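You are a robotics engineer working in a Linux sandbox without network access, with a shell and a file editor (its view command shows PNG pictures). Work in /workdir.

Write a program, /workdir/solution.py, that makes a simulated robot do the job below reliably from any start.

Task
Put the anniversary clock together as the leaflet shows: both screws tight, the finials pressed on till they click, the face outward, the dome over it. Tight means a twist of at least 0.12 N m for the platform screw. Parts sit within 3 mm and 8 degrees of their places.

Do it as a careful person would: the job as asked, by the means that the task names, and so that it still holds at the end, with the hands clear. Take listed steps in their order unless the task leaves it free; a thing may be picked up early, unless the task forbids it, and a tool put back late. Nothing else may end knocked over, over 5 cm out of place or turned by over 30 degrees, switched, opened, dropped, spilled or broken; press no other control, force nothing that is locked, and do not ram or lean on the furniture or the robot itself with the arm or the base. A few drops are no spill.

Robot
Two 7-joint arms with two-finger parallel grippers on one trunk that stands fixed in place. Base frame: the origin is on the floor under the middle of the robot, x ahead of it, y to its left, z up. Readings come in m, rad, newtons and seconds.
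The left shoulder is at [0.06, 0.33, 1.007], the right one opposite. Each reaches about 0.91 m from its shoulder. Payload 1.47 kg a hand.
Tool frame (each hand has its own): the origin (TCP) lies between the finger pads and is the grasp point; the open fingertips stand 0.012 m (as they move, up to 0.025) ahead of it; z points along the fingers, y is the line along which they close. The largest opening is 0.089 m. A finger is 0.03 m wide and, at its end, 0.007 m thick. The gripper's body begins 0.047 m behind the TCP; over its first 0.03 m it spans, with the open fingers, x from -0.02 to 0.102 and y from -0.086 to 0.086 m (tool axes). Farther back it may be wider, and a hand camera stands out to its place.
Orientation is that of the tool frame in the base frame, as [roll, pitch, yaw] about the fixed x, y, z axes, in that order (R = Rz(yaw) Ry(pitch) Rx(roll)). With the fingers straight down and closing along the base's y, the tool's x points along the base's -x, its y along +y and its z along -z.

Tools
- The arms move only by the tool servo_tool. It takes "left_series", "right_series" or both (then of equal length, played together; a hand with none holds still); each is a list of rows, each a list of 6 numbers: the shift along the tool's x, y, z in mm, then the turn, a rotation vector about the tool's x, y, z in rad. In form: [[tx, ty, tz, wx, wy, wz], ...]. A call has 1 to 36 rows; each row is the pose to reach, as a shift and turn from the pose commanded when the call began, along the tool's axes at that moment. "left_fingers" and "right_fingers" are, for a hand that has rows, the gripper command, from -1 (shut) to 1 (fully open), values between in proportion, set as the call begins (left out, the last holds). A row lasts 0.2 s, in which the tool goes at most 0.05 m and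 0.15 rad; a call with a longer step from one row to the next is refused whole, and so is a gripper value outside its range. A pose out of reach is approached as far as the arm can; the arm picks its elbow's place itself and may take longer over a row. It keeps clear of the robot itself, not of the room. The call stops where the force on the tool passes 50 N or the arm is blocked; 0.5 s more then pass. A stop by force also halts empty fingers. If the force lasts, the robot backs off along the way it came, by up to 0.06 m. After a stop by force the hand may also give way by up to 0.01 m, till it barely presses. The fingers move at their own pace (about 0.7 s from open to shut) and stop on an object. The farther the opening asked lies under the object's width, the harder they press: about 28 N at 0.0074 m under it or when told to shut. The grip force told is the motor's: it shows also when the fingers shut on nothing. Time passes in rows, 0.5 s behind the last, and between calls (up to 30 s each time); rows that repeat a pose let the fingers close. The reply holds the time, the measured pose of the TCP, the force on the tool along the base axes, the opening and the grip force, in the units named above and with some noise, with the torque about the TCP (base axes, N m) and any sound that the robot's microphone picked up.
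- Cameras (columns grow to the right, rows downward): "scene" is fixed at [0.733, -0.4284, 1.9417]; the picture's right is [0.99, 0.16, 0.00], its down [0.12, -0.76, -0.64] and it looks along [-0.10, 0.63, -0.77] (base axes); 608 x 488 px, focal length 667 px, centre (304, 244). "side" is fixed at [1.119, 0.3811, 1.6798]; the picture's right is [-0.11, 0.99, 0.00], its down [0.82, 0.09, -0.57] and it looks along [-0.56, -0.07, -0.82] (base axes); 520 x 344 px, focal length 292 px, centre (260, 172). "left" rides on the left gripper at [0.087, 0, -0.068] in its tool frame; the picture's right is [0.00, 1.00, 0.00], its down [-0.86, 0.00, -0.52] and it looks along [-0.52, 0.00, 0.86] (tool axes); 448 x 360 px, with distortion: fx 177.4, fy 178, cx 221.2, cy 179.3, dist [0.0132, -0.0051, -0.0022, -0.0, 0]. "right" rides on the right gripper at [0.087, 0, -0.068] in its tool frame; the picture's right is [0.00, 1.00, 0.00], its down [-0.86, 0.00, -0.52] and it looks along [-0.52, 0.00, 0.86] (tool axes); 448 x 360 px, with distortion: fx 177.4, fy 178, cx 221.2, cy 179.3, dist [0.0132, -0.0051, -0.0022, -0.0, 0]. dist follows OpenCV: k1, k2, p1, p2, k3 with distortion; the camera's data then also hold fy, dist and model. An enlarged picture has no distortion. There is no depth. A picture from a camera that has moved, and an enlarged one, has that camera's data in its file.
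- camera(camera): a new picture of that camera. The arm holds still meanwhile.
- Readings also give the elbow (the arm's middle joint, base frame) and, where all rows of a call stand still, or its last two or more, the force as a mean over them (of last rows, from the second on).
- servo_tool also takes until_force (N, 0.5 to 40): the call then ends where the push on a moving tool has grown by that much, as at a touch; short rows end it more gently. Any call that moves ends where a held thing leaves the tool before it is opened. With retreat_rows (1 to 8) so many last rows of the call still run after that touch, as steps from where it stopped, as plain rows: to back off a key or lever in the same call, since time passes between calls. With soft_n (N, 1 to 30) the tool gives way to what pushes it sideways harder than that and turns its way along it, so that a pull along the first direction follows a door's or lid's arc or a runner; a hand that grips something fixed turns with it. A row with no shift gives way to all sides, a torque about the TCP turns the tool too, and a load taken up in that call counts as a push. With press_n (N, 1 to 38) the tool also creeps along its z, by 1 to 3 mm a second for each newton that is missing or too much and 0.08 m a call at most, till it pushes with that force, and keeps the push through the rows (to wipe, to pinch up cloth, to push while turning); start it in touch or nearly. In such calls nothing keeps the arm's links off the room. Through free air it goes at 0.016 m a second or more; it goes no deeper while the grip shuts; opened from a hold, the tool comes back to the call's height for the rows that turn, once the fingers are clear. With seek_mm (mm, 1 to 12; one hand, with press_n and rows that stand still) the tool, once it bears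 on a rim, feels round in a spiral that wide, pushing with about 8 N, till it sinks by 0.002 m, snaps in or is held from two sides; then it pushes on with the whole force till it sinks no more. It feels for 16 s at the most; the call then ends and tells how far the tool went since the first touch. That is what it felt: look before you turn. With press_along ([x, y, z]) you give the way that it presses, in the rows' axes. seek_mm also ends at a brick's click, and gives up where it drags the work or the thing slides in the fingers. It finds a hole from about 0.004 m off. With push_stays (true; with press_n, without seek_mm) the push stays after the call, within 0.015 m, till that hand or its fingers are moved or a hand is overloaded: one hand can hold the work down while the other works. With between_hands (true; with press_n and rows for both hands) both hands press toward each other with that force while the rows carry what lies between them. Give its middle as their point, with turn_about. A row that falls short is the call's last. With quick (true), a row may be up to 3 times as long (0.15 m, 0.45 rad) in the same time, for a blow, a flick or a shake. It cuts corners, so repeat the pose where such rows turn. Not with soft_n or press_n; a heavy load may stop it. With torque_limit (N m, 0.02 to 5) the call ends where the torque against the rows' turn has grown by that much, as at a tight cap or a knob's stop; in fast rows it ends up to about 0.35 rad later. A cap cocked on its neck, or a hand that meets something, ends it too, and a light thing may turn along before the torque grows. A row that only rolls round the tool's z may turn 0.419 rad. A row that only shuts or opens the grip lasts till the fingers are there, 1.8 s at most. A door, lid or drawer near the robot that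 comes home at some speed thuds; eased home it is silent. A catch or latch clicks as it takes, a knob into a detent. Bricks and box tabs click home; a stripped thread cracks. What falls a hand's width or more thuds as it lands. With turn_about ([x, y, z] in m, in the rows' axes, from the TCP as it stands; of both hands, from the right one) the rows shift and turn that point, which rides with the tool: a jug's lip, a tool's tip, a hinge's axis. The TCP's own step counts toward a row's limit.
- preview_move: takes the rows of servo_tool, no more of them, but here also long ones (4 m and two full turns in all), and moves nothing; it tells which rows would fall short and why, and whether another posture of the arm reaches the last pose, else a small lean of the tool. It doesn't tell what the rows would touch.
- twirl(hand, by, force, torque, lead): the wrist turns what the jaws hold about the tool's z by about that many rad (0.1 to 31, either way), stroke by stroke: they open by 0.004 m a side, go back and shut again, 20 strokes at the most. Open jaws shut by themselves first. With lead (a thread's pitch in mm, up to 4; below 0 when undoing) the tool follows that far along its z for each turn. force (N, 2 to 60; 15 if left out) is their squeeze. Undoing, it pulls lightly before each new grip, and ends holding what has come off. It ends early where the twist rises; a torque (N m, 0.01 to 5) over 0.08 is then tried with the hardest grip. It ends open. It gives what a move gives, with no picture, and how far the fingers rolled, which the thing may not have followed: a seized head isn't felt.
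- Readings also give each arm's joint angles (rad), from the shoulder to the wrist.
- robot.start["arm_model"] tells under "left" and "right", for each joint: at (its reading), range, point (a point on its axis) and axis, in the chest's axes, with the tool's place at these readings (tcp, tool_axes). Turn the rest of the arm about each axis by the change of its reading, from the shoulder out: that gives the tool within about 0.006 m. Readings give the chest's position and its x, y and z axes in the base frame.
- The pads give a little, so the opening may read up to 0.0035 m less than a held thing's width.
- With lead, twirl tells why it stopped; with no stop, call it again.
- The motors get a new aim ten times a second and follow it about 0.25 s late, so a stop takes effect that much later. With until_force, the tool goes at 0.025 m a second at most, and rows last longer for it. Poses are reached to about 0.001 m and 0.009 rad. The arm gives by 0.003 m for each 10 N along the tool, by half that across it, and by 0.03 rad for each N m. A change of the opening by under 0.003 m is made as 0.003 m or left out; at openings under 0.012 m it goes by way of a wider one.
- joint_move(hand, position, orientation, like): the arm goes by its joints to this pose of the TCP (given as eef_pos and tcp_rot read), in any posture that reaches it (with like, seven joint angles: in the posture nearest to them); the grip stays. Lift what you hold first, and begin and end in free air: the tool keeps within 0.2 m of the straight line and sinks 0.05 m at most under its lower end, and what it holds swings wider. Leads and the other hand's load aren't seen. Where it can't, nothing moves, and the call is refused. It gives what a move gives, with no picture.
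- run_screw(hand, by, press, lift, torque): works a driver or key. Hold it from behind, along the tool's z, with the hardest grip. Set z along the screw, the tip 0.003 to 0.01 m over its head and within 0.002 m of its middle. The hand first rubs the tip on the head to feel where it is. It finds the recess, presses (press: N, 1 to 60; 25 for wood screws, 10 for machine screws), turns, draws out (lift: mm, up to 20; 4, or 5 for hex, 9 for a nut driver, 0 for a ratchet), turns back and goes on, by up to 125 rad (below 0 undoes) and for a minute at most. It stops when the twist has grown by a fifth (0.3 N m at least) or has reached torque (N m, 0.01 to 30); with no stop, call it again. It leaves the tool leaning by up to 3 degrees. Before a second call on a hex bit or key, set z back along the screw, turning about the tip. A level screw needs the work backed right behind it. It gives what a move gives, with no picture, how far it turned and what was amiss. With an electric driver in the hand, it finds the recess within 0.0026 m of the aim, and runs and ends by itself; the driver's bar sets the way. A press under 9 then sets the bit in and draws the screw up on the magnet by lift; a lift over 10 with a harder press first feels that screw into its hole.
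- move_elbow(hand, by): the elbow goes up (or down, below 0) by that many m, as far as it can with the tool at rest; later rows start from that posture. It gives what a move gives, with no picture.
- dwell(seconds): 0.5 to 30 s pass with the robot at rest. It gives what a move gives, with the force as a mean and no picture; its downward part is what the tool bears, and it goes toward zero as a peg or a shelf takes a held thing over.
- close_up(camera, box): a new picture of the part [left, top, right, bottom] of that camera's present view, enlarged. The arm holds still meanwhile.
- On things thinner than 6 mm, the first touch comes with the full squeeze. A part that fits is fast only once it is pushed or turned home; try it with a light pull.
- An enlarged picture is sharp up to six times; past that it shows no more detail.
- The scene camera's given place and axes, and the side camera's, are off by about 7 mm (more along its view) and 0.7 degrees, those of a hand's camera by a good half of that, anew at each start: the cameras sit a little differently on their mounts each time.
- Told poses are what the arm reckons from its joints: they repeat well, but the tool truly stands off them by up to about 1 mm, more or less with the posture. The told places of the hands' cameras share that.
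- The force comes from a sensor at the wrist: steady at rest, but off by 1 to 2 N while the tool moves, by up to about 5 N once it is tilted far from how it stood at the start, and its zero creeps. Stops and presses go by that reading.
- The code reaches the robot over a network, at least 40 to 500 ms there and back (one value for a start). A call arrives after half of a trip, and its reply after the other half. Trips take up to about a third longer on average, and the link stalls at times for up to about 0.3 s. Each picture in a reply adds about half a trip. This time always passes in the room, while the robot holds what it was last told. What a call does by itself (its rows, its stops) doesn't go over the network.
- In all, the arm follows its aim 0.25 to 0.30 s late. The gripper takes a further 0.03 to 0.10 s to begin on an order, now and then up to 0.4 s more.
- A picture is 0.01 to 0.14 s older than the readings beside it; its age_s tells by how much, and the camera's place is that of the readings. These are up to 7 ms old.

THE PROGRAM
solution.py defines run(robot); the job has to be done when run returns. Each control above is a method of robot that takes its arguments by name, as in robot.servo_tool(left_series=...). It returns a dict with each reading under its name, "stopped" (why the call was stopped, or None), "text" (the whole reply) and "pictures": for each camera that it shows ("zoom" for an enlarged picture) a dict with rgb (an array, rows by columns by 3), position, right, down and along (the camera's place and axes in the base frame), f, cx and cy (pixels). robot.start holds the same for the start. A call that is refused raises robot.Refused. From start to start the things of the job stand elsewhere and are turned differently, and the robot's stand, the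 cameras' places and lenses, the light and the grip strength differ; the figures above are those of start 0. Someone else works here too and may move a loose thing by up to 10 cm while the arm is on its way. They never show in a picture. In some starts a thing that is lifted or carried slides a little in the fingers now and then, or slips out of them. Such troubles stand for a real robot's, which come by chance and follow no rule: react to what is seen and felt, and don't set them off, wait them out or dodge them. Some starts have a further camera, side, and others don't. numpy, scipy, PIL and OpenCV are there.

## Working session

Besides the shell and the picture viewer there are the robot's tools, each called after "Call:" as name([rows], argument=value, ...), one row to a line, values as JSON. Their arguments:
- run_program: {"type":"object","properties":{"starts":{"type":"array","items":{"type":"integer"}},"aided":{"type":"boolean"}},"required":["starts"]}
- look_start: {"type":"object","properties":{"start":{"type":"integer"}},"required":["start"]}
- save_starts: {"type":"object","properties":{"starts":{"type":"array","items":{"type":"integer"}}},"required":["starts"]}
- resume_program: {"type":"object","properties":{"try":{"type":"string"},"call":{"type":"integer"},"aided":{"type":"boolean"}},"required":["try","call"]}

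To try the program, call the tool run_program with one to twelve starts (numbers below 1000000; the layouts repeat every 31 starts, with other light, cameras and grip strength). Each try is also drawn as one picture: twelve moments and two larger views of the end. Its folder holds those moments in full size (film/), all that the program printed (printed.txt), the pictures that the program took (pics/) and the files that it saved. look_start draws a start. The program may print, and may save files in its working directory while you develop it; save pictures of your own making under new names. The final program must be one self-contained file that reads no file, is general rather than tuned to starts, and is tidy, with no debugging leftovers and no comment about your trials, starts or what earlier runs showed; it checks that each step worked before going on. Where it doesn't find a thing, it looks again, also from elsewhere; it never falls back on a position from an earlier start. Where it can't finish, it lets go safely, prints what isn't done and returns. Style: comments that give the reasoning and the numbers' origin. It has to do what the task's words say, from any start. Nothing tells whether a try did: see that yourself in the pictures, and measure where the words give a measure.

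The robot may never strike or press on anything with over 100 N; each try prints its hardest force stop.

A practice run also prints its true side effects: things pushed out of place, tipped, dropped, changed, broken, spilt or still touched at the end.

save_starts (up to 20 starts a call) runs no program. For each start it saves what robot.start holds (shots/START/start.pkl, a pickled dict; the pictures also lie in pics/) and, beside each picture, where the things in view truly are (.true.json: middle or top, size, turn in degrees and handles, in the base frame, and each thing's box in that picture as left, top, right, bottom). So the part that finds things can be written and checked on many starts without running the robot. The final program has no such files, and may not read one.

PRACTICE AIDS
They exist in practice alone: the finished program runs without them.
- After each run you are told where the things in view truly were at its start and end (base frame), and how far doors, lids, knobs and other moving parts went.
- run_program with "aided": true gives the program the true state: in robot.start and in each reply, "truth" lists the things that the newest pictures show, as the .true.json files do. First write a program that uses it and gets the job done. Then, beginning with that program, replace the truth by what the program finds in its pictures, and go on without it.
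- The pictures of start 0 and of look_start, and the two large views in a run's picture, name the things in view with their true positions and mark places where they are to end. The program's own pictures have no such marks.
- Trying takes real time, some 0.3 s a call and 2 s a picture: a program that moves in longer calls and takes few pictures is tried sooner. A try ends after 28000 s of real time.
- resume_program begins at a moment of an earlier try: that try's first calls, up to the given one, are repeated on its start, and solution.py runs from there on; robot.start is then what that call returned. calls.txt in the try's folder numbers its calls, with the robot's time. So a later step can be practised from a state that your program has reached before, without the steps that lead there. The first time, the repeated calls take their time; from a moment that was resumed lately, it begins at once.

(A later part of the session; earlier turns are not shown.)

```bash
cd /workdir; sed -n 1,330p src/i_job.py
```

```text
# ---------------------------------------------------------------- the job

class Seat:
    """Where a part goes on its host, and how far above that place it meets its socket, pin or rod (mm)."""

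    def __init__(self, name, host, place, entry, clear=None):
        self.kind, self.host, self.offset = KINDS[name], host, shift(*np.array(place) * MM)
        self.entry, self.clear = entry * MM, (clear or entry) * MM    # from clear up it can move sideways
        self.release = SHANK * MM - 0.6 * MM if name == "screw" else 0.0    # a screw is let go before it is in
        self.thing, self.snug, self.tight = None, False, False


def leaflet_steps():
    platform = PLINTH + PILLAR_HEIGHT
    return [Seat("pendulum", "base", (0, 0, PLINTH), 7),
            *[Seat("weight", "pendulum", (x * ARM_PIN, y * ARM_PIN, ARM_TOP), 13.3)
              for x, y in ((1, 1), (-1, -1), (1, -1), (-1, 1))],
            *[Seat("pillar", "base", (s * ROD, 0, PLINTH), ROD_TOP - PLINTH) for s in SIDES],
            Seat("platform", "base", (0, 0, platform), ROD_TOP - platform),
            *[Seat("screw", "base", (s * ROD, 0, platform + PLATFORM_THICK - SHANK), SHANK) for s in SIDES],
            Seat("movement", "platform", (0, 0, PLATFORM_THICK), 8.3),
            *[Seat("finial", "movement", (s * 17, 2, CASE_TOP), 6.5) for s in SIDES],
            Seat("face", "movement", (0, -13, 3), 18.3),
            Seat("dome", "base", (0, 0, LEDGE), PLINTH - LEDGE, 150)]


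def laid_level(thing):
    """The same pose for a round part, spun so that its y axis is level: pads then close level on it too."""
    T = thing.pose
    if thing.kind.round and abs(T[2, 2]) < 0.9995:
        return frame(T[:3, 3], T[:3, 2], UP)
    return T


def grounded(thing):
    """A part's present attitude as a rest: with its middle over the origin, and just clear of height zero."""
    return shift(*-thing.middle[:2], MM - apply(thing.pose, thing.solid.points)[:, 2].min()) @ thing.pose


class Planner(Scout):
    def __init__(self, robot):
        super().__init__(robot)
        self.seats = leaflet_steps()
        self.screws = [seat for seat in self.seats if seat.kind.name == "screw"]
        self.cradle = None    # how the screwdriver lay on its board
        self.detours = 0      # since a part was last fitted; each makes the next one less welcome
        self.latest = None    # the plan being carried out

    def host(self, seat):
        return next((other.thing for other in self.seats if other.kind.name == seat.host), self.base)

    def goal(self, seat):
        return self.host(seat).pose @ seat.offset

    def takes(self, arm, thing, grips, skew=0.0):
        """With a skew, the fingers come wider open and turned by that much, and swing the part round as they close."""
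        about, poses = shift(*thing.middle), laid_level(thing) @ thing.kind.symmetry
        poses = np.concatenate([about @ turn(z=yaw) @ inv(about) @ poses for yaw in {skew, -skew}])
        spare = OPEN_BY + 1.4 * min(thing.solid.radius, 0.025) * np.sin(skew)
        return Stances(arm, self.room(arm, [thing]), grips, poses, 0.04, spare, 10 * skew)

    def puts(self, arm, things, seat):
        # From low down the camera sees neither pin nor hole.
        grips = [g for g in seat.kind.grips if not g.point[0] and g.camera_high and (seat.kind.name != "screw" or g.axial)]
        turns = spins(2) if seat.kind.name == "movement" else seat.kind.symmetry
        poses, costs = raised(self.goal(seat), seat.release) @ turns, 0.0
        if seat.kind.name == "movement":
            # It fits either way round; but with its front turned right away, the wrist can't bring the face round to it.
            for face in self.loose(KINDS["face"]):
                away = unit((poses[0, :3, 3] - self.nearer_arm(face.middle).shoulder) * [1, 1, 0])
                costs = np.where(-poses[:, :3, 1] @ away > 0.7, np.inf, 0)
        costs = costs + np.array([[4 * max(-g.pose[2, 0] - 0.4, 0)] for g in grips])
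        return Stances(arm, self.room(arm, things), grips, poses, seat.clear + 0.025, LET_GO_BY, costs)

    def spots(self, thing, arms, away_from):
        """Free, flat places on the table where these arms work at ease, and their costs."""
        world = self.world
        radius = max(lengths(apply(rest, thing.solid.points)[:, :2]).max() for rest in thing.kind.rests)
        # Clear of the walls, and no nearer to the table's edge than the boards are: a round part may roll.
        grid = np.array(list(itertools.product(np.arange(radius - 0.6, 0.6 - radius, 0.01),
                                               np.arange(radius - 0.13, 0.25, 0.01), [0])))
        places, rim = apply(world.centre, grid), ConvexHull(world.top).equations
        places[:, 2] = world.ground(places)
        points = Room(world, [thing]).fine
        room = cKDTree(points[:, :2]).query(places[:, :2])[0] - radius
        tall = cKDTree(points[points[:, 2] > world.table + 0.05, :2]).query(places[:, :2])[0] - radius
        cost = (10 * np.maximum(0.04 - room, 0) + 8 * np.maximum(0.11 - tall, 0) + 5 * np.maximum(-0.06 - grid[:, 1], 0)
                + 10 * np.maximum(np.abs(grid[:, 0]) - 0.4, 0) + 0.5 * lengths(places - thing.middle))
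        cost[(room < 0.006) | ((places[:, :2] @ rim[:, :2].T + rim[:, 2]).max(1) > -radius - 0.02)] = np.inf
        for arm in arms:
            cost += 12 * np.maximum(lengths((places - arm.shoulder)[:, :2]) - 0.62 - 2 * radius, 0)
        for other in away_from:    # and off the side from which a hand comes to it
            near = other.middle + np.outer([0, 0.06, 0.12], unit(self.nearer_arm(other.middle).shoulder - other.middle))
            apart = lengths((places[:, None] - near)[..., :2]).min(1)
            cost += 15 * np.maximum(0.06 + 2 * radius + 0.8 * other.solid.radius - apart, 0)
        if away_from:
            cost[lengths((places - thing.middle)[:, :2]) < 0.05] = np.inf
        chosen = []
        for i in np.argsort(cost):
            if len(chosen) < 6 and np.isfinite(cost[i]) and all(norm(places[i] - places[k]) > 0.035 for k in chosen):
                chosen.append(i)
        return places[chosen], cost[chosen]

    @staticmethod
    def handier_rests(thing):
        """The ways to set a part down that are no worse than its present one, and their costs."""
        kind, now = thing.kind, thing.kind.nearest_rest(thing.pose)
        rests = [(rest, 2.5 * k) for k, rest in enumerate(kind.rests[:now + 1])]
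        # The fingers are 31 mm wide, so a small part that is turned far over hangs clear of the table and is let go there.
        if kind.name == "weight" and now:
            rests += [(raised(kind.rests[0], height * MM), height / 8) for height in (5, 8)]
        return rests

    def layings(self, arm, thing, grips, rests, fitter, away_from):
        """The stances for setting a part down on a free spot, in one of these rests."""
        options = [(thing.pose, np.inf)]
        for place, cost in zip(*self.spots(thing, {arm, fitter}, away_from)):
            to_fitter = unit((fitter.shoulder - place) * [1, 1, 0])
            for (rest, more), yaw, flip in itertools.product(rests, ROUND, spins(min(len(thing.kind.symmetry), 2))):
                pose = shift(*place) @ yaw @ rest @ flip
                # A part that leans or lies is easiest to take with its top toward the shoulder.
                askew = norm(pose[:2, 2]) - pose[:3, 2] @ to_fitter
                unchanged = angle(pose[:3, 2], thing.pose[:3, 2]) < 0.4 and norm(place - thing.middle) < 0.07
                options.append((pose, cost + more + 0.6 * askew + 4 * unchanged))
        poses, costs = map(np.array, zip(*options))
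        return Stances(arm, self.room(arm, [thing]), grips, poses, 0.03, LET_GO_BY, costs)

    def staging_plan(self, arm, thing, fitter, away_from=()):
        """Set the part down in a handier rest, or at least at a handier place."""
        kind, plan = thing.kind, Plan()
        if thing.solid is SCREW and thing.pose[2, 2] < -0.9 and not away_from:
            plan = best_plan(thing, self.takes(arm, thing, BY_SHANK))
            plan.passes_to = best_plan(thing, self.layings(self.other(arm), thing, BY_FLANGE, self.handier_rests(thing)[:2], fitter, ()))
            plan.cost += plan.passes_to.cost / 4    # there is no other way, so it need not be handy
            if plan.cost < 6:
                return plan
        puts = self.layings(arm, thing, kind.grips, self.handier_rests(thing), fitter, away_from)
        swings = abs(thing.pose[2, 2]) < 0.99 if kind.round else kind.name != "platform"    # that one is too long
        for skew in (0, 0.3, 0.55):
            if plan.cost > puts.bound.min() + 10 * skew + 2 and (not skew or swings):
                plan = cheapest([plan, best_plan(thing, self.takes(arm, thing, kind.grips, skew), puts)])
        if plan.cost > 12 and thing.solid.radius < 0.06:
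            plan = cheapest([plan, self.rough_plan(arm, thing, fitter, away_from)])
        return cheapest([Plan(), plan])

    def rough_plan(self, arm, thing, fitter, away_from):
        """Get hold of a part anyhow, and bring it into the open."""
        points = apply(thing.pose, thing.solid.points)
        grips = [grip for floor in set(self.world.ground(points)) for grip in rough_grips(thing, floor)]
        if not grips:
            return Plan()
        return best_plan(thing, Stances(arm, self.room(arm, [thing]), grips, thing.pose[None], 0.04, OPEN_BY),
                         self.layings(arm, thing, grips, [(grounded(thing), 3)], fitter, away_from))

    def plan(self, arms, things, seats):
        """The next carry. Of like parts the most awkward goes first, while it still has the choice of seats.

        It goes straight to a seat if that is nearly as easy as the seat allows; else it is set down for a better grip.
        """
        puts = {(arm, seat): self.puts(arm, things, seat) for arm in self.arms for seat in seats}
        ideal, plans = cheapest(best_plan(None, put) for put in puts.values()), []
        for thing in things:
            takes = {arm: self.takes(arm, thing, puts[arm, seats[0]].grips) for arm in arms}
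            plan = cheapest(best_plan(thing, takes[arm], puts[arm, seat], seat=seat) for arm in arms for seat in seats)
            if ideal.arm and plan.cost > ideal.cost + 2 + self.detours:
                detour = cheapest(self.staging_plan(arm, thing, ideal.arm) for arm in arms)
                detour.cost += ideal.cost + 1
                plan = detour if detour.cost + self.detours < plan.cost else plan
            plans.append(plan)
        plan = max(plans, key=lambda plan: plan.cost if plan.arm else 0)
        self.note("plan", seats[0].kind.name, ideal.arm and ideal.arm.name, ideal.cost, plan.arm and plan.arm.name, plan.cost,
                  "direct" if plan.seat else "staged", plan.grip and to_row(inv(plan.grip.pose)) * 1000)
        return plan

    def aside_plan(self, arms, thing, wanted):
        """Out of the way of the wanted part above all, and of the clock and the other loose parts."""
        others = [other for other in self.world.parts if not other.host and other is not thing]
        return cheapest(self.staging_plan(arm, thing, arm, [wanted] + others) for arm in arms)

    def hindrance(self, thing, planning, cost):
        """A loose neighbour that, put aside, makes a plan much cheaper; alone if possible, else as the first of several."""
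        parts = self.world.parts
        near = sorted((other for other in parts if not other.host and other not in (self.base, thing)),
                      key=lambda other: norm((other.middle - thing.middle)[:2]) - 1.8 * other.solid.radius)[:3]
        asides = [plan for other in near for plan in [self.aside_plan(self.arms, other, thing)] if plan.arm]
        for gone, aside in itertools.product(([], [plan.thing for plan in asides]), asides):
            self.world.parts = [other for other in parts if other not in gone + [aside.thing]]
            self.world.parts.append(part(aside.thing.kind.name, aside.put))
            freed = planning(self.arms, [thing]).cost
            self.world.parts = parts
            self.note("without", aside.thing.kind.name, len(gone), cost, freed)
            if freed < cost - 3:
                return aside.thing
        return None

    def driver_plan(self, arms, driver):
        """How to take the driver and give it a stroke on each screw that is still to be tightened; with one hand if it can."""
        def strokes(arm, grips):
            return [Strokes(arm, self.room(arm, [driver]), grips, raised(self.goal(seat), 0.006) @ ROUND, 0.012, 0)
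                    for seat in self.screws if not seat.tight]

        # With the camera on the handle's side, the handle would hide the blade.
        grips, plans = [g for g in driver.kind.grips if g.camera_high and g.pose[2, 0] < 0], []
        for arm in arms:
            passing = best_plan(driver, self.takes(arm, driver, BY_NECK))
            passing.passes_to = best_plan(driver, *strokes(self.other(arm), FROM_BEHIND))
            passing.cost += passing.passes_to.cost + 1
            plans += [passing, best_plan(driver, self.takes(arm, driver, grips), *strokes(arm, grips))]
        plan = cheapest([Plan()] + plans)
        self.note("plan driver", plan.arm and plan.arm.name, plan.cost, plan.passes_to and plan.passes_to.cost, plan.grip and to_row(inv(plan.grip.pose)) * 1000)
        return plan

    def sweep_plan(self, thing):
        """A straight push with the shut fingers that brings a hemmed-in part into the open: arm, first and last pose."""
        world, best, (boxes, corners) = self.world, (np.inf, None), hand_shape(0.0)
        points, others = apply(thing.pose, thing.solid.cloud), cKDTree(Room(world, [thing]).fine)
        floor, rooms = world.ground(points).min(), {arm: self.room(arm, [thing]) for arm in self.arms}
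        for arm, way in itertools.product(self.arms, ROUND[:, :3, 0]):
            # It must stay on its level, and not be driven into anything.
            passed, across = [points + s * way for s in (0.005, 0.01, 0.02, 0.03, 0.04)], np.cross(UP, way)
            free = [others.query(moved)[0].min() for moved in passed]
            if np.diff([others.query(points)[0].min()] + free)[:2].min() < -MM or (world.ground(passed) != floor).any():
                continue
            for spin, lean, aside, height in itertools.product(spins(4), (0, 0.3, 0.6), (0, 4, -4, 8, -8), (2, 5)):
                z = np.sin(lean) * unit((thing.middle - arm.shoulder) * [1, 1, 0]) - np.cos(lean) * UP
                T = frame(thing.middle + aside * MM * across, z, way) @ spin @ shift(z=-fingertip(0))
                T = raised(T, floor + height * MM - apply(T, corners)[:, 2].min())
                path = [shift(*s * way) @ T for s in np.arange(-thing.solid.radius - 0.02, 0.021, 0.008)]
                path = [raised(path[0], 0.04), raised(path[0], 0.02)] + path
                cost = (arm.strain(np.array(path)).max() + 2 * lean + abs(aside) / 8 + height / 8
                        + tightness(min(free[2:]), 0.02, 0.003))
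                if cost < best[0] and box_gaps(points, T, boxes[:1], 1)[0] < -2 * MM:
                    cost += tightness(min(min(rooms[arm].gap(P, boxes, corners)) for P in path), 4 * MM, MM)
                    best = min(best, (cost, (arm, path[2], path[-1])), key=lambda pair: pair[0])
        self.note("sweep", best[0])
        return best[1]

    def stowing_plan(self, arms, driver):
        grips, home = driver.kind.grips, self.world.boards[1].pose @ self.cradle
        return cheapest(best_plan(driver, self.takes(arm, driver, grips),
                                  Stances(arm, self.room(arm, [driver]), grips, home @ ROUND, 0.03, LET_GO_BY))
                        for arm in arms)


class Fitter(Planner):
    HARD = 7    # a plan's cost from which it has several tight spots

    def take(self, things, planning, clearings=2):
        """Choose a part and a grip, look closely, choose the grip again by what was seen, and pick the part up."""
        if not things:
            raise Trouble("the part is nowhere to be seen")
        first = planning(self.arms, things)
        thing = first.thing or things[0]
        views = self.examine(first.arm or self.nearer_arm(thing.middle), thing)
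        if thing.solid is SCREWDRIVER and self.cradle is None:
            self.cradle = inv(self.world.boards[1].pose) @ thing.pose
        plan = planning([first.arm], [thing]) if first.arm else first
        if plan.cost > first.cost + 1 or not plan.arm:
            plan = planning(self.arms, [thing])
        other = clearings and plan.cost > self.HARD and self.hindrance(thing, planning, plan.cost)
        if other:
            aside = self.take([other], lambda arms, _: self.aside_plan(arms, other, thing), 0)
            self.set_down(aside.arm, aside.put)
            return self.take([thing], planning, clearings - 1)
        if not plan.arm:
            if thing.solid.radius < 0.02:
                self.sweep_out(thing)
            raise Trouble(f"no hand can take the {thing.kind.name} as it lay")
        self.latest = plan
        self.pick(plan, views)
        return self.hand_over(plan.arm).plan if plan.passes_to else plan

    def sweep_out(self, thing):
        sweep = self.sweep_plan(thing)
        if sweep:
            arm, first, last = sweep
            self.travel(arm, raised(first, 0.04), raised(first, 0.02), opening=0)
            why = arm.go(first, last, step=3 * MM, until_force=4)
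            self.note("swept", why, (arm.pose - last)[:3, 3] * 1000)
            self.move(arm, raised(arm.aim, 0.04), step=0.015)

    def lay_aside(self, arm):
        """Set a held part down on any free spot: in one of its rests if the arm can, else just as it hangs."""
        (thing, held), grip = arm.held, arm.plan.grip
        thing.pose = arm.pose @ held
        rests = [(rest, k) for k, rest in enumerate(thing.kind.rests)] + [(grounded(thing), 6)]
        plan = best_plan(thing, self.layings(arm, thing, [Grip(inv(held), grip.point, grip.width, 0)], rests, arm, ()))
        if plan.arm:
            self.set_down(arm, plan.put, look=False)

    def free_hands(self):
        """After a trouble: put down what a hand still holds, and get the fingers up and away from the work."""
        self.world.doubt()
        for remedy in (self.feel_hold, lambda arm: self.put_back(arm, look=False), self.lay_aside, self.lay_aside):
            for arm in self.arms:
                with contextlib.suppress(Trouble):
                    if arm.held:
                        remedy(arm)
        for arm in self.arms:
            with contextlib.suppress(Trouble):
                if not arm.held and arm.aim[2, 3] < self.world.table + 0.22:
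                    arm.grip(arm.opening + OPEN_BY)
                    arm.go(backed(arm.aim, 0.04), step=0.01)

    def bring(self, seats):
        """One carry: to one of these like seats, or to a place for a better grip."""
        if len(self.loose(seats[0].kind)) < len(seats) and self.search_seats(seats):
            return
        if seats[0].kind.name == "platform":
            self.sight_rods()
        plan = self.take(self.loose(seats[0].kind), lambda arms, things: self.plan(arms, things, seats))
        if plan.seat:
            self.insert(plan.arm, plan.seat)
            self.detours = 0
        else:
            self.set_down(plan.arm, plan.put)
            self.detours += 1

    def search_seats(self, seats):
        """A part that is missing from the table may have dropped onto its place. Returns whether one sits there well."""
        for seat in seats:
            goal, views = self.goal(seat), []
            thing = part(seat.kind.name, goal)
            for _ in range(2):
                views.append(self.look(self.nearer_arm(thing.middle), thing.middle, thing.solid.radius + 0.004, views))
            thing.pose, share = max((self.refit(thing, views, FREE, 2 * MM, raised(goal, lift))
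                                     for lift in np.arange(0, min(seat.entry, 0.012) + 0.003, 0.003)), key=lambda fitted: fitted[1])
            self.note("on seat", thing, thing.pose, views, share, to_row(inv(goal) @ thing.pose) * 1000)
            if share > 0.55 and all(norm(other.middle - thing.middle) > 0.005 for other in self.loose(seat.kind)):
                self.world.parts.append(thing)
```

```bash
cd /workdir; sed -n 330,720p src/i_job.py
```

```text
                self.world.parts.append(thing)
                off = (thing.pose - goal)[:3, 3]
                if (norm(off[:2]) < 1.2 * MM and angle(thing.pose[:3, 2], UP) < 0.1
                        and off[2] < (SHANK + 0.3 if seat in self.screws else 2) * MM):
                    thing.pose, thing.host, seat.thing = goal, self.host(seat), thing
                    return True
        return False

    def glimpse(self, arm, point, radius):
        view = self.snap(arm, point, radius)
        view.hidden_by += [(thing.solid, view.tool @ pose) for thing, pose in filter(None, [arm.held])]
        return view

    def measure_host(self, arm, seat):
        """Fit what this seat is on in the held part's own view, so that the camera's errors cancel."""
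        base, host = self.base, self.host(seat)
        if host.solid in (BASE, PENDULUM):    # from higher seats the base is hidden
            # Only its rods tell how the round base is turned, and the pillars hide them.
            bare = not any(other.thing for other in self.seats if other.kind.name == "pillar")
            self.follow(arm, base, [0, 0, 0.035], 0.085, [0.002, 0.002, 2e-4, 1e-3, 1e-3, 0.02 if bare else 5e-4])
        if host is not base:
            doubt = [6e-4, 6e-4, 2e-4, 0.003, 0.003, 0.06] if host.solid is PENDULUM else [0.001, 0.001, 2e-4, 0.003, 0.003, 0.02]
            self.follow(arm, host, host.solid.middle * [1, 1, 0.7], host.solid.radius * 0.85, doubt)

    def follow(self, arm, thing, place, radius, doubt):
        view = self.glimpse(arm, apply(thing.pose, place), radius)
        pose, share = self.refit(thing, [view], belief(doubt), 2.5 * MM)
        self.note("host", thing, pose, [view], share, to_row(inv(thing.pose) @ pose) * 1000)
        if share < 0.27:
            raise Trouble(f"the {thing.kind.name} is not where it was")
        carrier = thing if thing.solid is PENDULUM else self.base    # all else sits on pins, with hardly any play
        self.world.shift_with_load(carrier, pose @ inv(thing.pose) @ carrier.pose)

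    def sight_mark(self, arm, seat):
        """By how much a seat's pin, its rod's end or the screw in that is off its believed place; None if it doesn't show."""
        solid, guess = FINIAL_PIN if seat.kind.name == "finial" else SCREW if seat.snug else ROD_END, self.goal(seat)
        view = self.glimpse(arm, apply(guess, solid.middle), 0.015)
        prior = belief([0.002, 0.002, 1e-5, 1e-4, 1e-4, 1e-4])
        pose, share = max((fit(solid, shift(x, y) @ guess, [view], prior, reach=1.5 * MM)
                           for x in (0, -0.002, 0.002) for y in (0, -0.002, 0.002)), key=lambda fitted: fitted[1])
        # The flatter the view, the more an error in the height passes for one along the line of sight.
        off, sight = (pose - guess)[:3, 3], unit(view.pose[:3, 3] - guess[:3, 3])
        off -= sight * [1, 1, 0] * (off @ sight) / (1 + 14 * sight[2] ** 2)
        self.note("mark", Thing(solid, guess), pose, [view], share, off * 1000, sight[2])
        return off if share > 0.5 else None

    def aim_at(self, arm, seats):
        """Correct the clock's place by a close look at one rod or pin, and its turn too by a look at both rods."""
        offs = [self.sight_mark(arm, seat) for seat in seats]
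        if any(off is None for off in offs):
            raise Trouble(f"the {seats[0].kind.name}'s place is not where it was")
        across = (self.goal(seats[-1]) - self.goal(seats[0]))[:3, 3]
        yaw = np.cross(across, offs[-1] - offs[0])[2] / (2 * ROD * MM) ** 2
        self.world.shift_with_load(self.base, shift(*np.mean(offs, axis=0)) @ self.base.pose @ turn(z=yaw))

    def sight_rods(self):
        """With an empty hand right over the clock, both rods show between the fingers."""
        top = apply(self.base.pose, [0, 0, ROD_TOP * MM + 0.04])
        arm, T = min(((arm, frame(top, -UP, s * self.base.pose[:3, 0])) for arm in self.arms for s in SIDES),
                     key=lambda pair: pair[0].strain(pair[1], 1) + norm(pair[0].pose[:3, 3] - top))
        self.travel(arm, T, opening=FULL_OPENING)
        self.measure_host(arm, self.screws[0])
        self.aim_at(arm, self.screws)

    def line_up(self, arm, goal):
        """Come straight down to a pose. The joints stick by up to 0.7 mm, but hardly sideways after such a move."""
        thing, pose = arm.held
        ends = apply(pose, [(s * ROD * MM * (thing.solid is PLATFORM), 0, 0) for s in SIDES])
        for patience in (0.25, 0.3, 0.35, 0.45, 0.6):
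            self.move(arm, raised(goal, 0.008), goal, step=0.008)
            off = apply(arm.pose, ends) - apply(goal, ends)
            self.note("line up", off[0] * 1000)
            if lengths(off[:, :2]).max() < patience * MM:
                break

    def insert(self, arm, seat):
        thing, name, spin = arm.held[0], seat.kind.name, inv(raised(self.goal(seat), seat.release)) @ arm.plan.put

        def tool(height):
            return shift(*nudge[:2], height) @ self.goal(seat) @ spin @ inv(arm.held[1])

        def look():
            self.in_hand(arm)
            self.measure_host(arm, seat)
            if name in ("screw", "finial"):
                self.aim_at(arm, [seat])

        nudge = np.zeros(3)
        self.travel(arm, tool(seat.clear + 0.025), tool(seat.clear + 0.012))
        self.link.sounds = ""
        if seat.clear > seat.entry:
            look()
            self.line_up(arm, tool(seat.clear + 0.003))
            self.move(arm, tool(seat.entry + 0.012), step=5 * MM, until_force=5)
        # Holes and pins have about 0.6 mm of play; after two misses, places that far aside are tried all round.
        for nudge in [nudge, nudge] + [0.7 * MM * level(k * np.pi / 3) for k in (0, 3, 1, 4, 2, 5)]:
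            look()
            self.line_up(arm, tool(seat.entry + 0.003))
            self.feel_hold(arm)
            if (self.stand if name == "screw" else self.lower)(arm, seat, tool):
                break
            self.move(arm, raised(arm.aim, seat.entry + 0.012 - self.short_by(arm, tool)), step=0.008)
        else:
            self.move(arm, tool(seat.clear + 0.025), step=0.015)
            raise Trouble(f"the {name} does not go onto its place")
        self.let_go(arm)
        thing.pose, thing.host, seat.thing = self.goal(seat) @ spin, self.host(seat), thing
        seat.snug = name == "finial" and self.link.clicked
        if name != "screw":
            self.confirm(arm, seat)

    @staticmethod
    def short_by(arm, tool):
        return arm.pose[2, 3] - tool(0)[2, 3]

    def lower(self, arm, seat, tool):
        """Down onto the seat: gently, then firmly enough for a chamfer to guide the part, then feeling round.

        A part that is well on its pin or in its socket counts as put on: let go, it finds its own way down,
        while lifting it again would pull out what it is stuck on.
        """
        well_on, touched, unloaded = max(seat.entry - 0.004, 1.5 * MM), False, arm.reading("force")[2]
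        for force in (4, 9):
            poses = [arm.aim]
            for height, step in ((seat.entry - 0.004, 1.2 * MM), (0.002, 5 * MM), (-0.004 - 0.0003 * force, MM)):
                if height < self.short_by(arm, tool) - MM:
                    poses += between(poses[-1], tool(height), step)
            touched = bool(arm.play(poses[1:], until_force=force)) or touched
            self.note("lowered", touched, (arm.pose[:3, 3] - tool(0)[:3, 3]) * 1000, arm.reading("force"))
            # After a touch the arm gives way a little, so a seated part reads up to 1.5 mm high.
            if self.short_by(arm, tool) < min(well_on, 2.2 * MM):
                return touched
            if seat.kind.name == "platform":    # a firm push on one end would only tilt it between the pads
                return self.swirl(arm, seat, tool, unloaded)
        if self.short_by(arm, tool) > well_on:
            why = arm.play([arm.aim] * 2, press_n=8, seek_mm=2, press_along=[float(v) for v in -arm.pose[2, :3]])
            self.note("sought", why, (arm.pose[:3, 3] - tool(0)[:3, 3]) * 1000, arm.reading("force"))
        # Farther aside than the seek goes, it has slid down beside its pin.
        return self.short_by(arm, tool) < well_on and norm((arm.pose - tool(0))[:2, 3]) < 3 * MM

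    def swirl(self, arm, seat, tool, unloaded):
        """The platform has to meet both rods at once. Under a light push it is led round and turned to and fro."""
        seated = max(seat.entry / 2, self.short_by(arm, tool) - 0.85 * seat.entry)
        for radius in (0.6, 1.0, 1.4, 1.0):
            middle = raised(tool(0) @ arm.held[1], self.short_by(arm, tool))
            poses = [shift(*radius * MM * level(way)) @ middle @ turn(z=0.014 * radius * np.sin(2.5 * way)) @ inv(arm.held[1])
                     for way in np.linspace(0, 4 * np.pi, 24)]
            arm.play(poses, press_n=max(unloaded + 3, 1), press_along=[float(v) for v in -arm.pose[2, :3]])
            self.note("swirled", radius, (arm.pose[:3, 3] - tool(0)[:3, 3]) * 1000, arm.reading("force"), unloaded)
            if self.short_by(arm, tool) < seated:
                return True
        return False

    def press_home(self, seat):
        """Press on the finial's point with the end of a finger, harder and harder, till it clicks."""
        point = np.array([0, 0, FINIAL.high[2]])
        grips = [Grip(shift(*point) @ turn(y=np.pi + lean) @ shift(0, s * FINGER_END, -fingertip(0)), point, 0, 8 * abs(lean))
                 for lean in (0, 0.1, -0.1, 0.2, -0.2) for s in SIDES]
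        plan = cheapest(best_plan(None, Stances(arm, self.room(arm, [seat.thing]), grips, self.goal(seat) @ ROUND, 0.012, 0))
                        for arm in self.arms)
        if not plan.arm:
            raise Trouble("no hand reaches the finial")
        arm, spin = plan.arm, inv(self.goal(seat)) @ plan.put

        def tool(height):
            return raised(self.goal(seat) @ spin @ plan.grip.pose, height)

        self.travel(arm, tool(0.02), tool(0.012), opening=0)
        self.measure_host(arm, seat)
        self.move(arm, tool(0.012), tool(0.008), step=0.004)
        self.link.sounds = ""
        arm.go(tool(-0.003), step=MM, until_force=2)
        self.note("touched", plan.cost, (arm.pose[:3, 3] - tool(0)[:3, 3]) * 1000, arm.reading("force"), arm.opening)
        # Under load the arm gives sideways too, which would cock the finial on its pin; so each step steers back.
        end, pushed = apply(inv(plan.grip.pose), point), np.zeros(3)
        first = apply(arm.pose, end)
        for k in range(1, 30):
            drift = apply(arm.pose, end) - first
            if self.link.clicked or arm.reading("force")[2] > 43 or norm(drift) > 4 * MM:
                break
            step = np.r_[pushed[:2] / (k + 1) - drift[:2], -0.7 * MM]
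            arm.nudge(step)
            pushed += step
            self.note("pressed", pushed * 1000, (apply(arm.pose, end) - first) * 1000, arm.reading("force"))
        arm.nudge(0.002 * UP - pushed)
        self.move(arm, raised(arm.aim, 0.025), step=0.008)
        seat.snug = self.link.clicked
        self.confirm(arm, seat)

    def confirm(self, arm, seat):
        """See that the part has come to sit in its place; if not, it counts as loose again."""
        thing, views = seat.thing, []
        for prior in (belief([0.001, 0.001, 0.001, 0.02, 0.02, 0.03]), FREE, FREE):
            views.append(self.look(arm, thing.middle, thing.solid.radius, views) if views
                         else self.snap(arm, thing.middle, thing.solid.radius + 0.008))
            pose, share = self.refit(thing, views, prior, 2 * MM)
            off, tilt = norm(apply(pose, thing.solid.middle) - thing.middle), angle(pose[:3, 2], thing.pose[:3, 2])
            self.note("confirm", thing, pose, views[-1:], share, to_row(inv(thing.pose) @ pose) * 1000)
            if thing.solid is DOME:    # its height hardly shows from above, but was felt
                off = norm((pose - thing.pose)[:2, 3])
            if share > 0.4 and off < 2.2 * MM and (tilt < 0.06 or thing.solid is WEIGHT) and (
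                    thing.solid is not PLATFORM or all(self.sight_mark(arm, screw) is not None for screw in self.screws)):
                return
        thing.pose, thing.host, seat.thing = pose, None, None
        if share < 0.4:
            raise Trouble(f"the {seat.kind.name} has not stayed in its place")

    # ------------------------------------------------------------ the screws

    def stand(self, arm, seat, tool):
        """Stand the screw in the mouth of its rod; it goes in by a millimetre or so, and must then be turned."""
        touched = arm.go(tool(-0.001), step=0.8 * MM, until_force=3)
        self.note("stood", bool(touched), (arm.pose[:3, 3] - tool(0)[:3, 3]) * 1000, arm.reading("force"))
        return touched and self.short_by(arm, tool) < SHANK * MM + 1.2 * MM

    def run_down(self, seat):
        """Turn the screw with the fingertips till its flange meets the platform."""
        top, along = apply(self.goal(seat), [0, 0, SHANK * MM]), self.goal(seat)[:3, 0]
        arm, T = min(((arm, frame(top, -UP, s * along)) for arm in self.arms for s in SIDES),
                     key=lambda pair: pair[0].strain(raised(pair[1], 0.04), 1) + norm(pair[0].pose[:3, 3] - top))

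        def tool(height, opening):
            return raised(T, height + fingertip(opening))

        # The head's straight flank is only 2 mm high, so the tips first feel for the platform beside it.
        self.travel(arm, tool(0.03, 0.018), tool(0.012, 0.018), opening=0.018)
        self.move(arm, tool(0.004, 0.018), step=0.004)
        why = arm.go(tool(-0.003, 0.018), step=0.8 * MM, until_force=2)
        floor = (arm.pose[:3, 3] - tool(0, arm.opening)[:3, 3])[2]
        self.note("platform at", bool(why), floor * 1000, arm.opening, arm.reading("force"))
        self.move(arm, tool(floor + 0.01, 0.009), tool(floor + 0.0034, 0.009), step=0.004)
        arm.grip(0)
        self.note("head", arm.opening, (arm.pose[:3, 3] - tool(floor, arm.opening)[:3, 3]) * 1000, arm.reading("force"))
        if abs(arm.opening - 0.009) > 1.5 * MM:
            seat.thing.host = seat.thing = None
            raise Trouble("the screw does not stand in its hole")
        # Tips that are too low ride up on the flange, but too high ones slip over the head; so each turn starts low.
        for height in np.maximum(2.9 - 0.8 * np.arange(7), 0.2) * MM:
            arm.grip(0.015)
            self.move(arm, shift(*(tool(floor + height, 0.009) - arm.aim)[:3, 3]) @ arm.aim)
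            why = arm.use("twirl", hand=arm.name, by=2 * np.pi, lead=0.8, force=20, torque=0.05)
            self.note("twirled", why, arm.opening, (arm.pose[:3, 3] - tool(floor, 0.009)[:3, 3]) * 1000, arm.twist(arm.pose))
            seat.snug = "twist" in (why or "")
            if seat.snug:
                break
        arm.grip(0.018)
        self.move(arm, raised(arm.aim, 0.01), raised(arm.aim, 0.04), step=0.015)

    def tighten(self):
        plan = self.take(self.loose(KINDS["screwdriver"]), lambda arms, things: self.driver_plan(arms, things[0]))
        loose = [seat for seat in self.screws if not seat.tight]
        for seat, start in zip(loose, plan.poses[-len(loose):]):
            self.drive(plan.arm, seat, start)
        self.put_back(plan.arm)

    def stowed(self):
        home = self.world.boards[1].pose @ self.cradle
        return any(norm(driver.middle - apply(home, driver.solid.middle)) < 0.015
                   and angle(driver.pose[:3, 2], home[:3, 2]) < 0.25 for driver in self.loose(KINDS["screwdriver"]))

    def stow(self):
        plan = self.take(self.loose(KINDS["screwdriver"]), lambda arms, things: self.stowing_plan(arms, things[0]))
        self.set_down(plan.arm, plan.put)

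    @staticmethod
    def load_on_tip(arm):
        """Force and torque at the driver's tip in the tool's axes, in which the sensor's bias stays the same."""
        force, torque = (arm.reading(key) @ arm.pose[:3, :3] for key in ("force", "ft_torque"))
        return np.r_[force, torque - np.cross(arm.held[1][:3, 3], force)]

    def feel_length(self, arm, seat, tool):
        """One camera doesn't tell how far the tip stands out; a touch on the platform beside the screw does."""
        beside = shift(*0.35 * (self.base.pose - self.goal(seat))[:2, 3]) @ tool((SHANK * MM - SCREW.high[2]))
        self.move(arm, raised(beside, 0.016), raised(beside, 0.007), step=0.008)
        unloaded = arm.reading("force")[2]
        if not arm.go(raised(beside, -0.007), step=MM, until_force=2):
            raise Trouble("the driver's tip does not meet the platform")
        arm.play([arm.aim] * 6, press_n=max(unloaded + 3, 1), press_along=[float(v) for v in -arm.pose[2, :3]])
        longer = (arm.pose - beside)[2, 3]
        self.note("length", longer * 1000, arm.reading("force"), unloaded)
        arm.held = arm.held[0], arm.held[1] @ shift(z=-longer)
        self.move(arm, raised(arm.aim, 0.016), step=0.006)

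    def drive(self, arm, seat, start):
        spin = inv(raised(self.goal(seat), 0.006)) @ start

        def tool(height):
            return raised(self.goal(seat) @ spin @ inv(arm.held[1]), SCREW.high[2] + height)

        self.travel(arm, tool(0.03), tool(0.012))
        self.sight_blade(arm)
        self.measure_host(arm, seat)
        self.feel_length(arm, seat, tool)
        for _ in range(5):
            for _ in range(2):
                self.move(arm, tool(0.012))
                self.sight_blade(arm)
            self.aim_at(arm, [seat])
            self.line_up(arm, tool(0.003))
            self.link.call("dwell", seconds=1)
            zero = self.load_on_tip(arm)
            arm.go(tool(-0.006), step=MM, until_force=3)
            seat.tight = self.stroke(arm, apply(self.goal(seat), [0, 0, SCREW.high[2]]), zero)
            self.move(arm, raised(arm.aim, 0.006), raised(arm.aim, 0.016), step=0.004)
            if seat.tight:
                return
        raise Trouble("the screw does not get tight")

    def stroke(self, arm, head, zero):
        """Press the tip on the head and turn. Within a quarter turn its wings drop in; then the twist must rise."""
        tip, axis = arm.held[1][:3, 3], arm.held[1][:3, 2]
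        unloaded = (arm.pose[:3, :3] @ zero[:3])[2]
        for press, step in [(3, 0), (6, 0), (9, 0)] + [(9, 0.13)] * 14:
            off = apply(arm.pose, tip) - head
            if norm(off[:2]) > 3.5 * MM or off[2] < -6 * MM:
                return False
            # Under load the arm gives sideways, which would swing the driver between the pads; so each step steers back.
            row = np.r_[-0.8 * (off * [1, 1, 0]) @ arm.pose[:3, :3] / MM, -step * axis]
            arm.use("servo_tool", **{f"{arm.name}_series": [(row * k / 3).tolist() for k in (1, 2, 3)]},
                    press_n=max(unloaded + press, 1), press_along=(-axis).tolist(), turn_about=tip.tolist(), push_stays=True)
            self.note("stroke", (apply(arm.pose, tip) - head) * 1000, self.load_on_tip(arm)[:3] - zero[:3], (self.load_on_tip(arm) - zero)[3:] @ axis)
            # Well over the 0.12 N m asked for; at 0.3 N m the whole clock would begin to turn.
            if (self.load_on_tip(arm) - zero)[3:] @ axis > 0.21:
                return True
        return False


class Job(Fitter):
    TRIES = 9    # for each step; a part may need three carries even when nothing goes wrong

    def undone(self):
        """What is still to do, in the leaflet's order: (words, action)."""
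        for name, like in itertools.groupby(self.seats, lambda seat: seat.kind.name):
            like = list(like)
            free = [seat for seat in like if not seat.thing]
            for number, seat in enumerate(like, 1):
                if seat.thing and not seat.snug and name == "screw":
                    yield f"run down screw {number}", functools.partial(self.run_down, seat)
                if seat.thing and not seat.snug and name == "finial":
                    yield f"press finial {number} home", functools.partial(self.press_home, seat)
            if free:
                yield f"fit the {name} ({len(free)} to go)", functools.partial(self.bring, free)
            if name == "screw" and not all(screw.tight for screw in self.screws):
                yield "tighten the screws", self.tighten
        if self.cradle is not None and not self.stowed():
            yield "put the screwdriver back", self.stow

    def work(self):
        """After any trouble the hands are freed and the table is surveyed anew; if it goes on, from other sides."""
        tries, troubles, surveyed = collections.Counter(), 0, False
        for words, action in iter(lambda: next(self.undone(), None), None):
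            tries[words] += 1
            if tries[words] > self.TRIES:
                return
            self.note("step", words)
            self.latest = None
            try:
                if not self.world:
                    self.glance()
                if any(arm.held for arm in self.arms):
                    raise Trouble("a hand is not free")
                if not surveyed:
                    self.survey(afresh=troubles > 1)
                    surveyed = True
                action()
                troubles = 0
            except Trouble as trouble:
                print(f"While trying to {words}: {trouble}.")
                troubles, surveyed = troubles + 1, False
                if isinstance(trouble, Stuck) and self.latest:    # next time, rather with another lean of the hand
                    for grip in self.latest.thing.kind.grips:
                        grip.cost += 0.7 * (angle(grip.pose[:3, 2], self.latest.grip.pose[:3, 2]) < 0.1)
                if self.world:
                    self.free_hands()

    def finish(self):
        if self.world:
            self.free_hands()
            for arm in self.arms:
                with contextlib.suppress(Trouble):
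                    self.park(arm)
        left = [words for words, _ in self.undone()]
        print("Not done: " + "; ".join(left) + "." if left else "The clock is put together.")


def run(robot):
    job = Job(robot)
    try:
        job.work()
    finally:
        job.finish()
```

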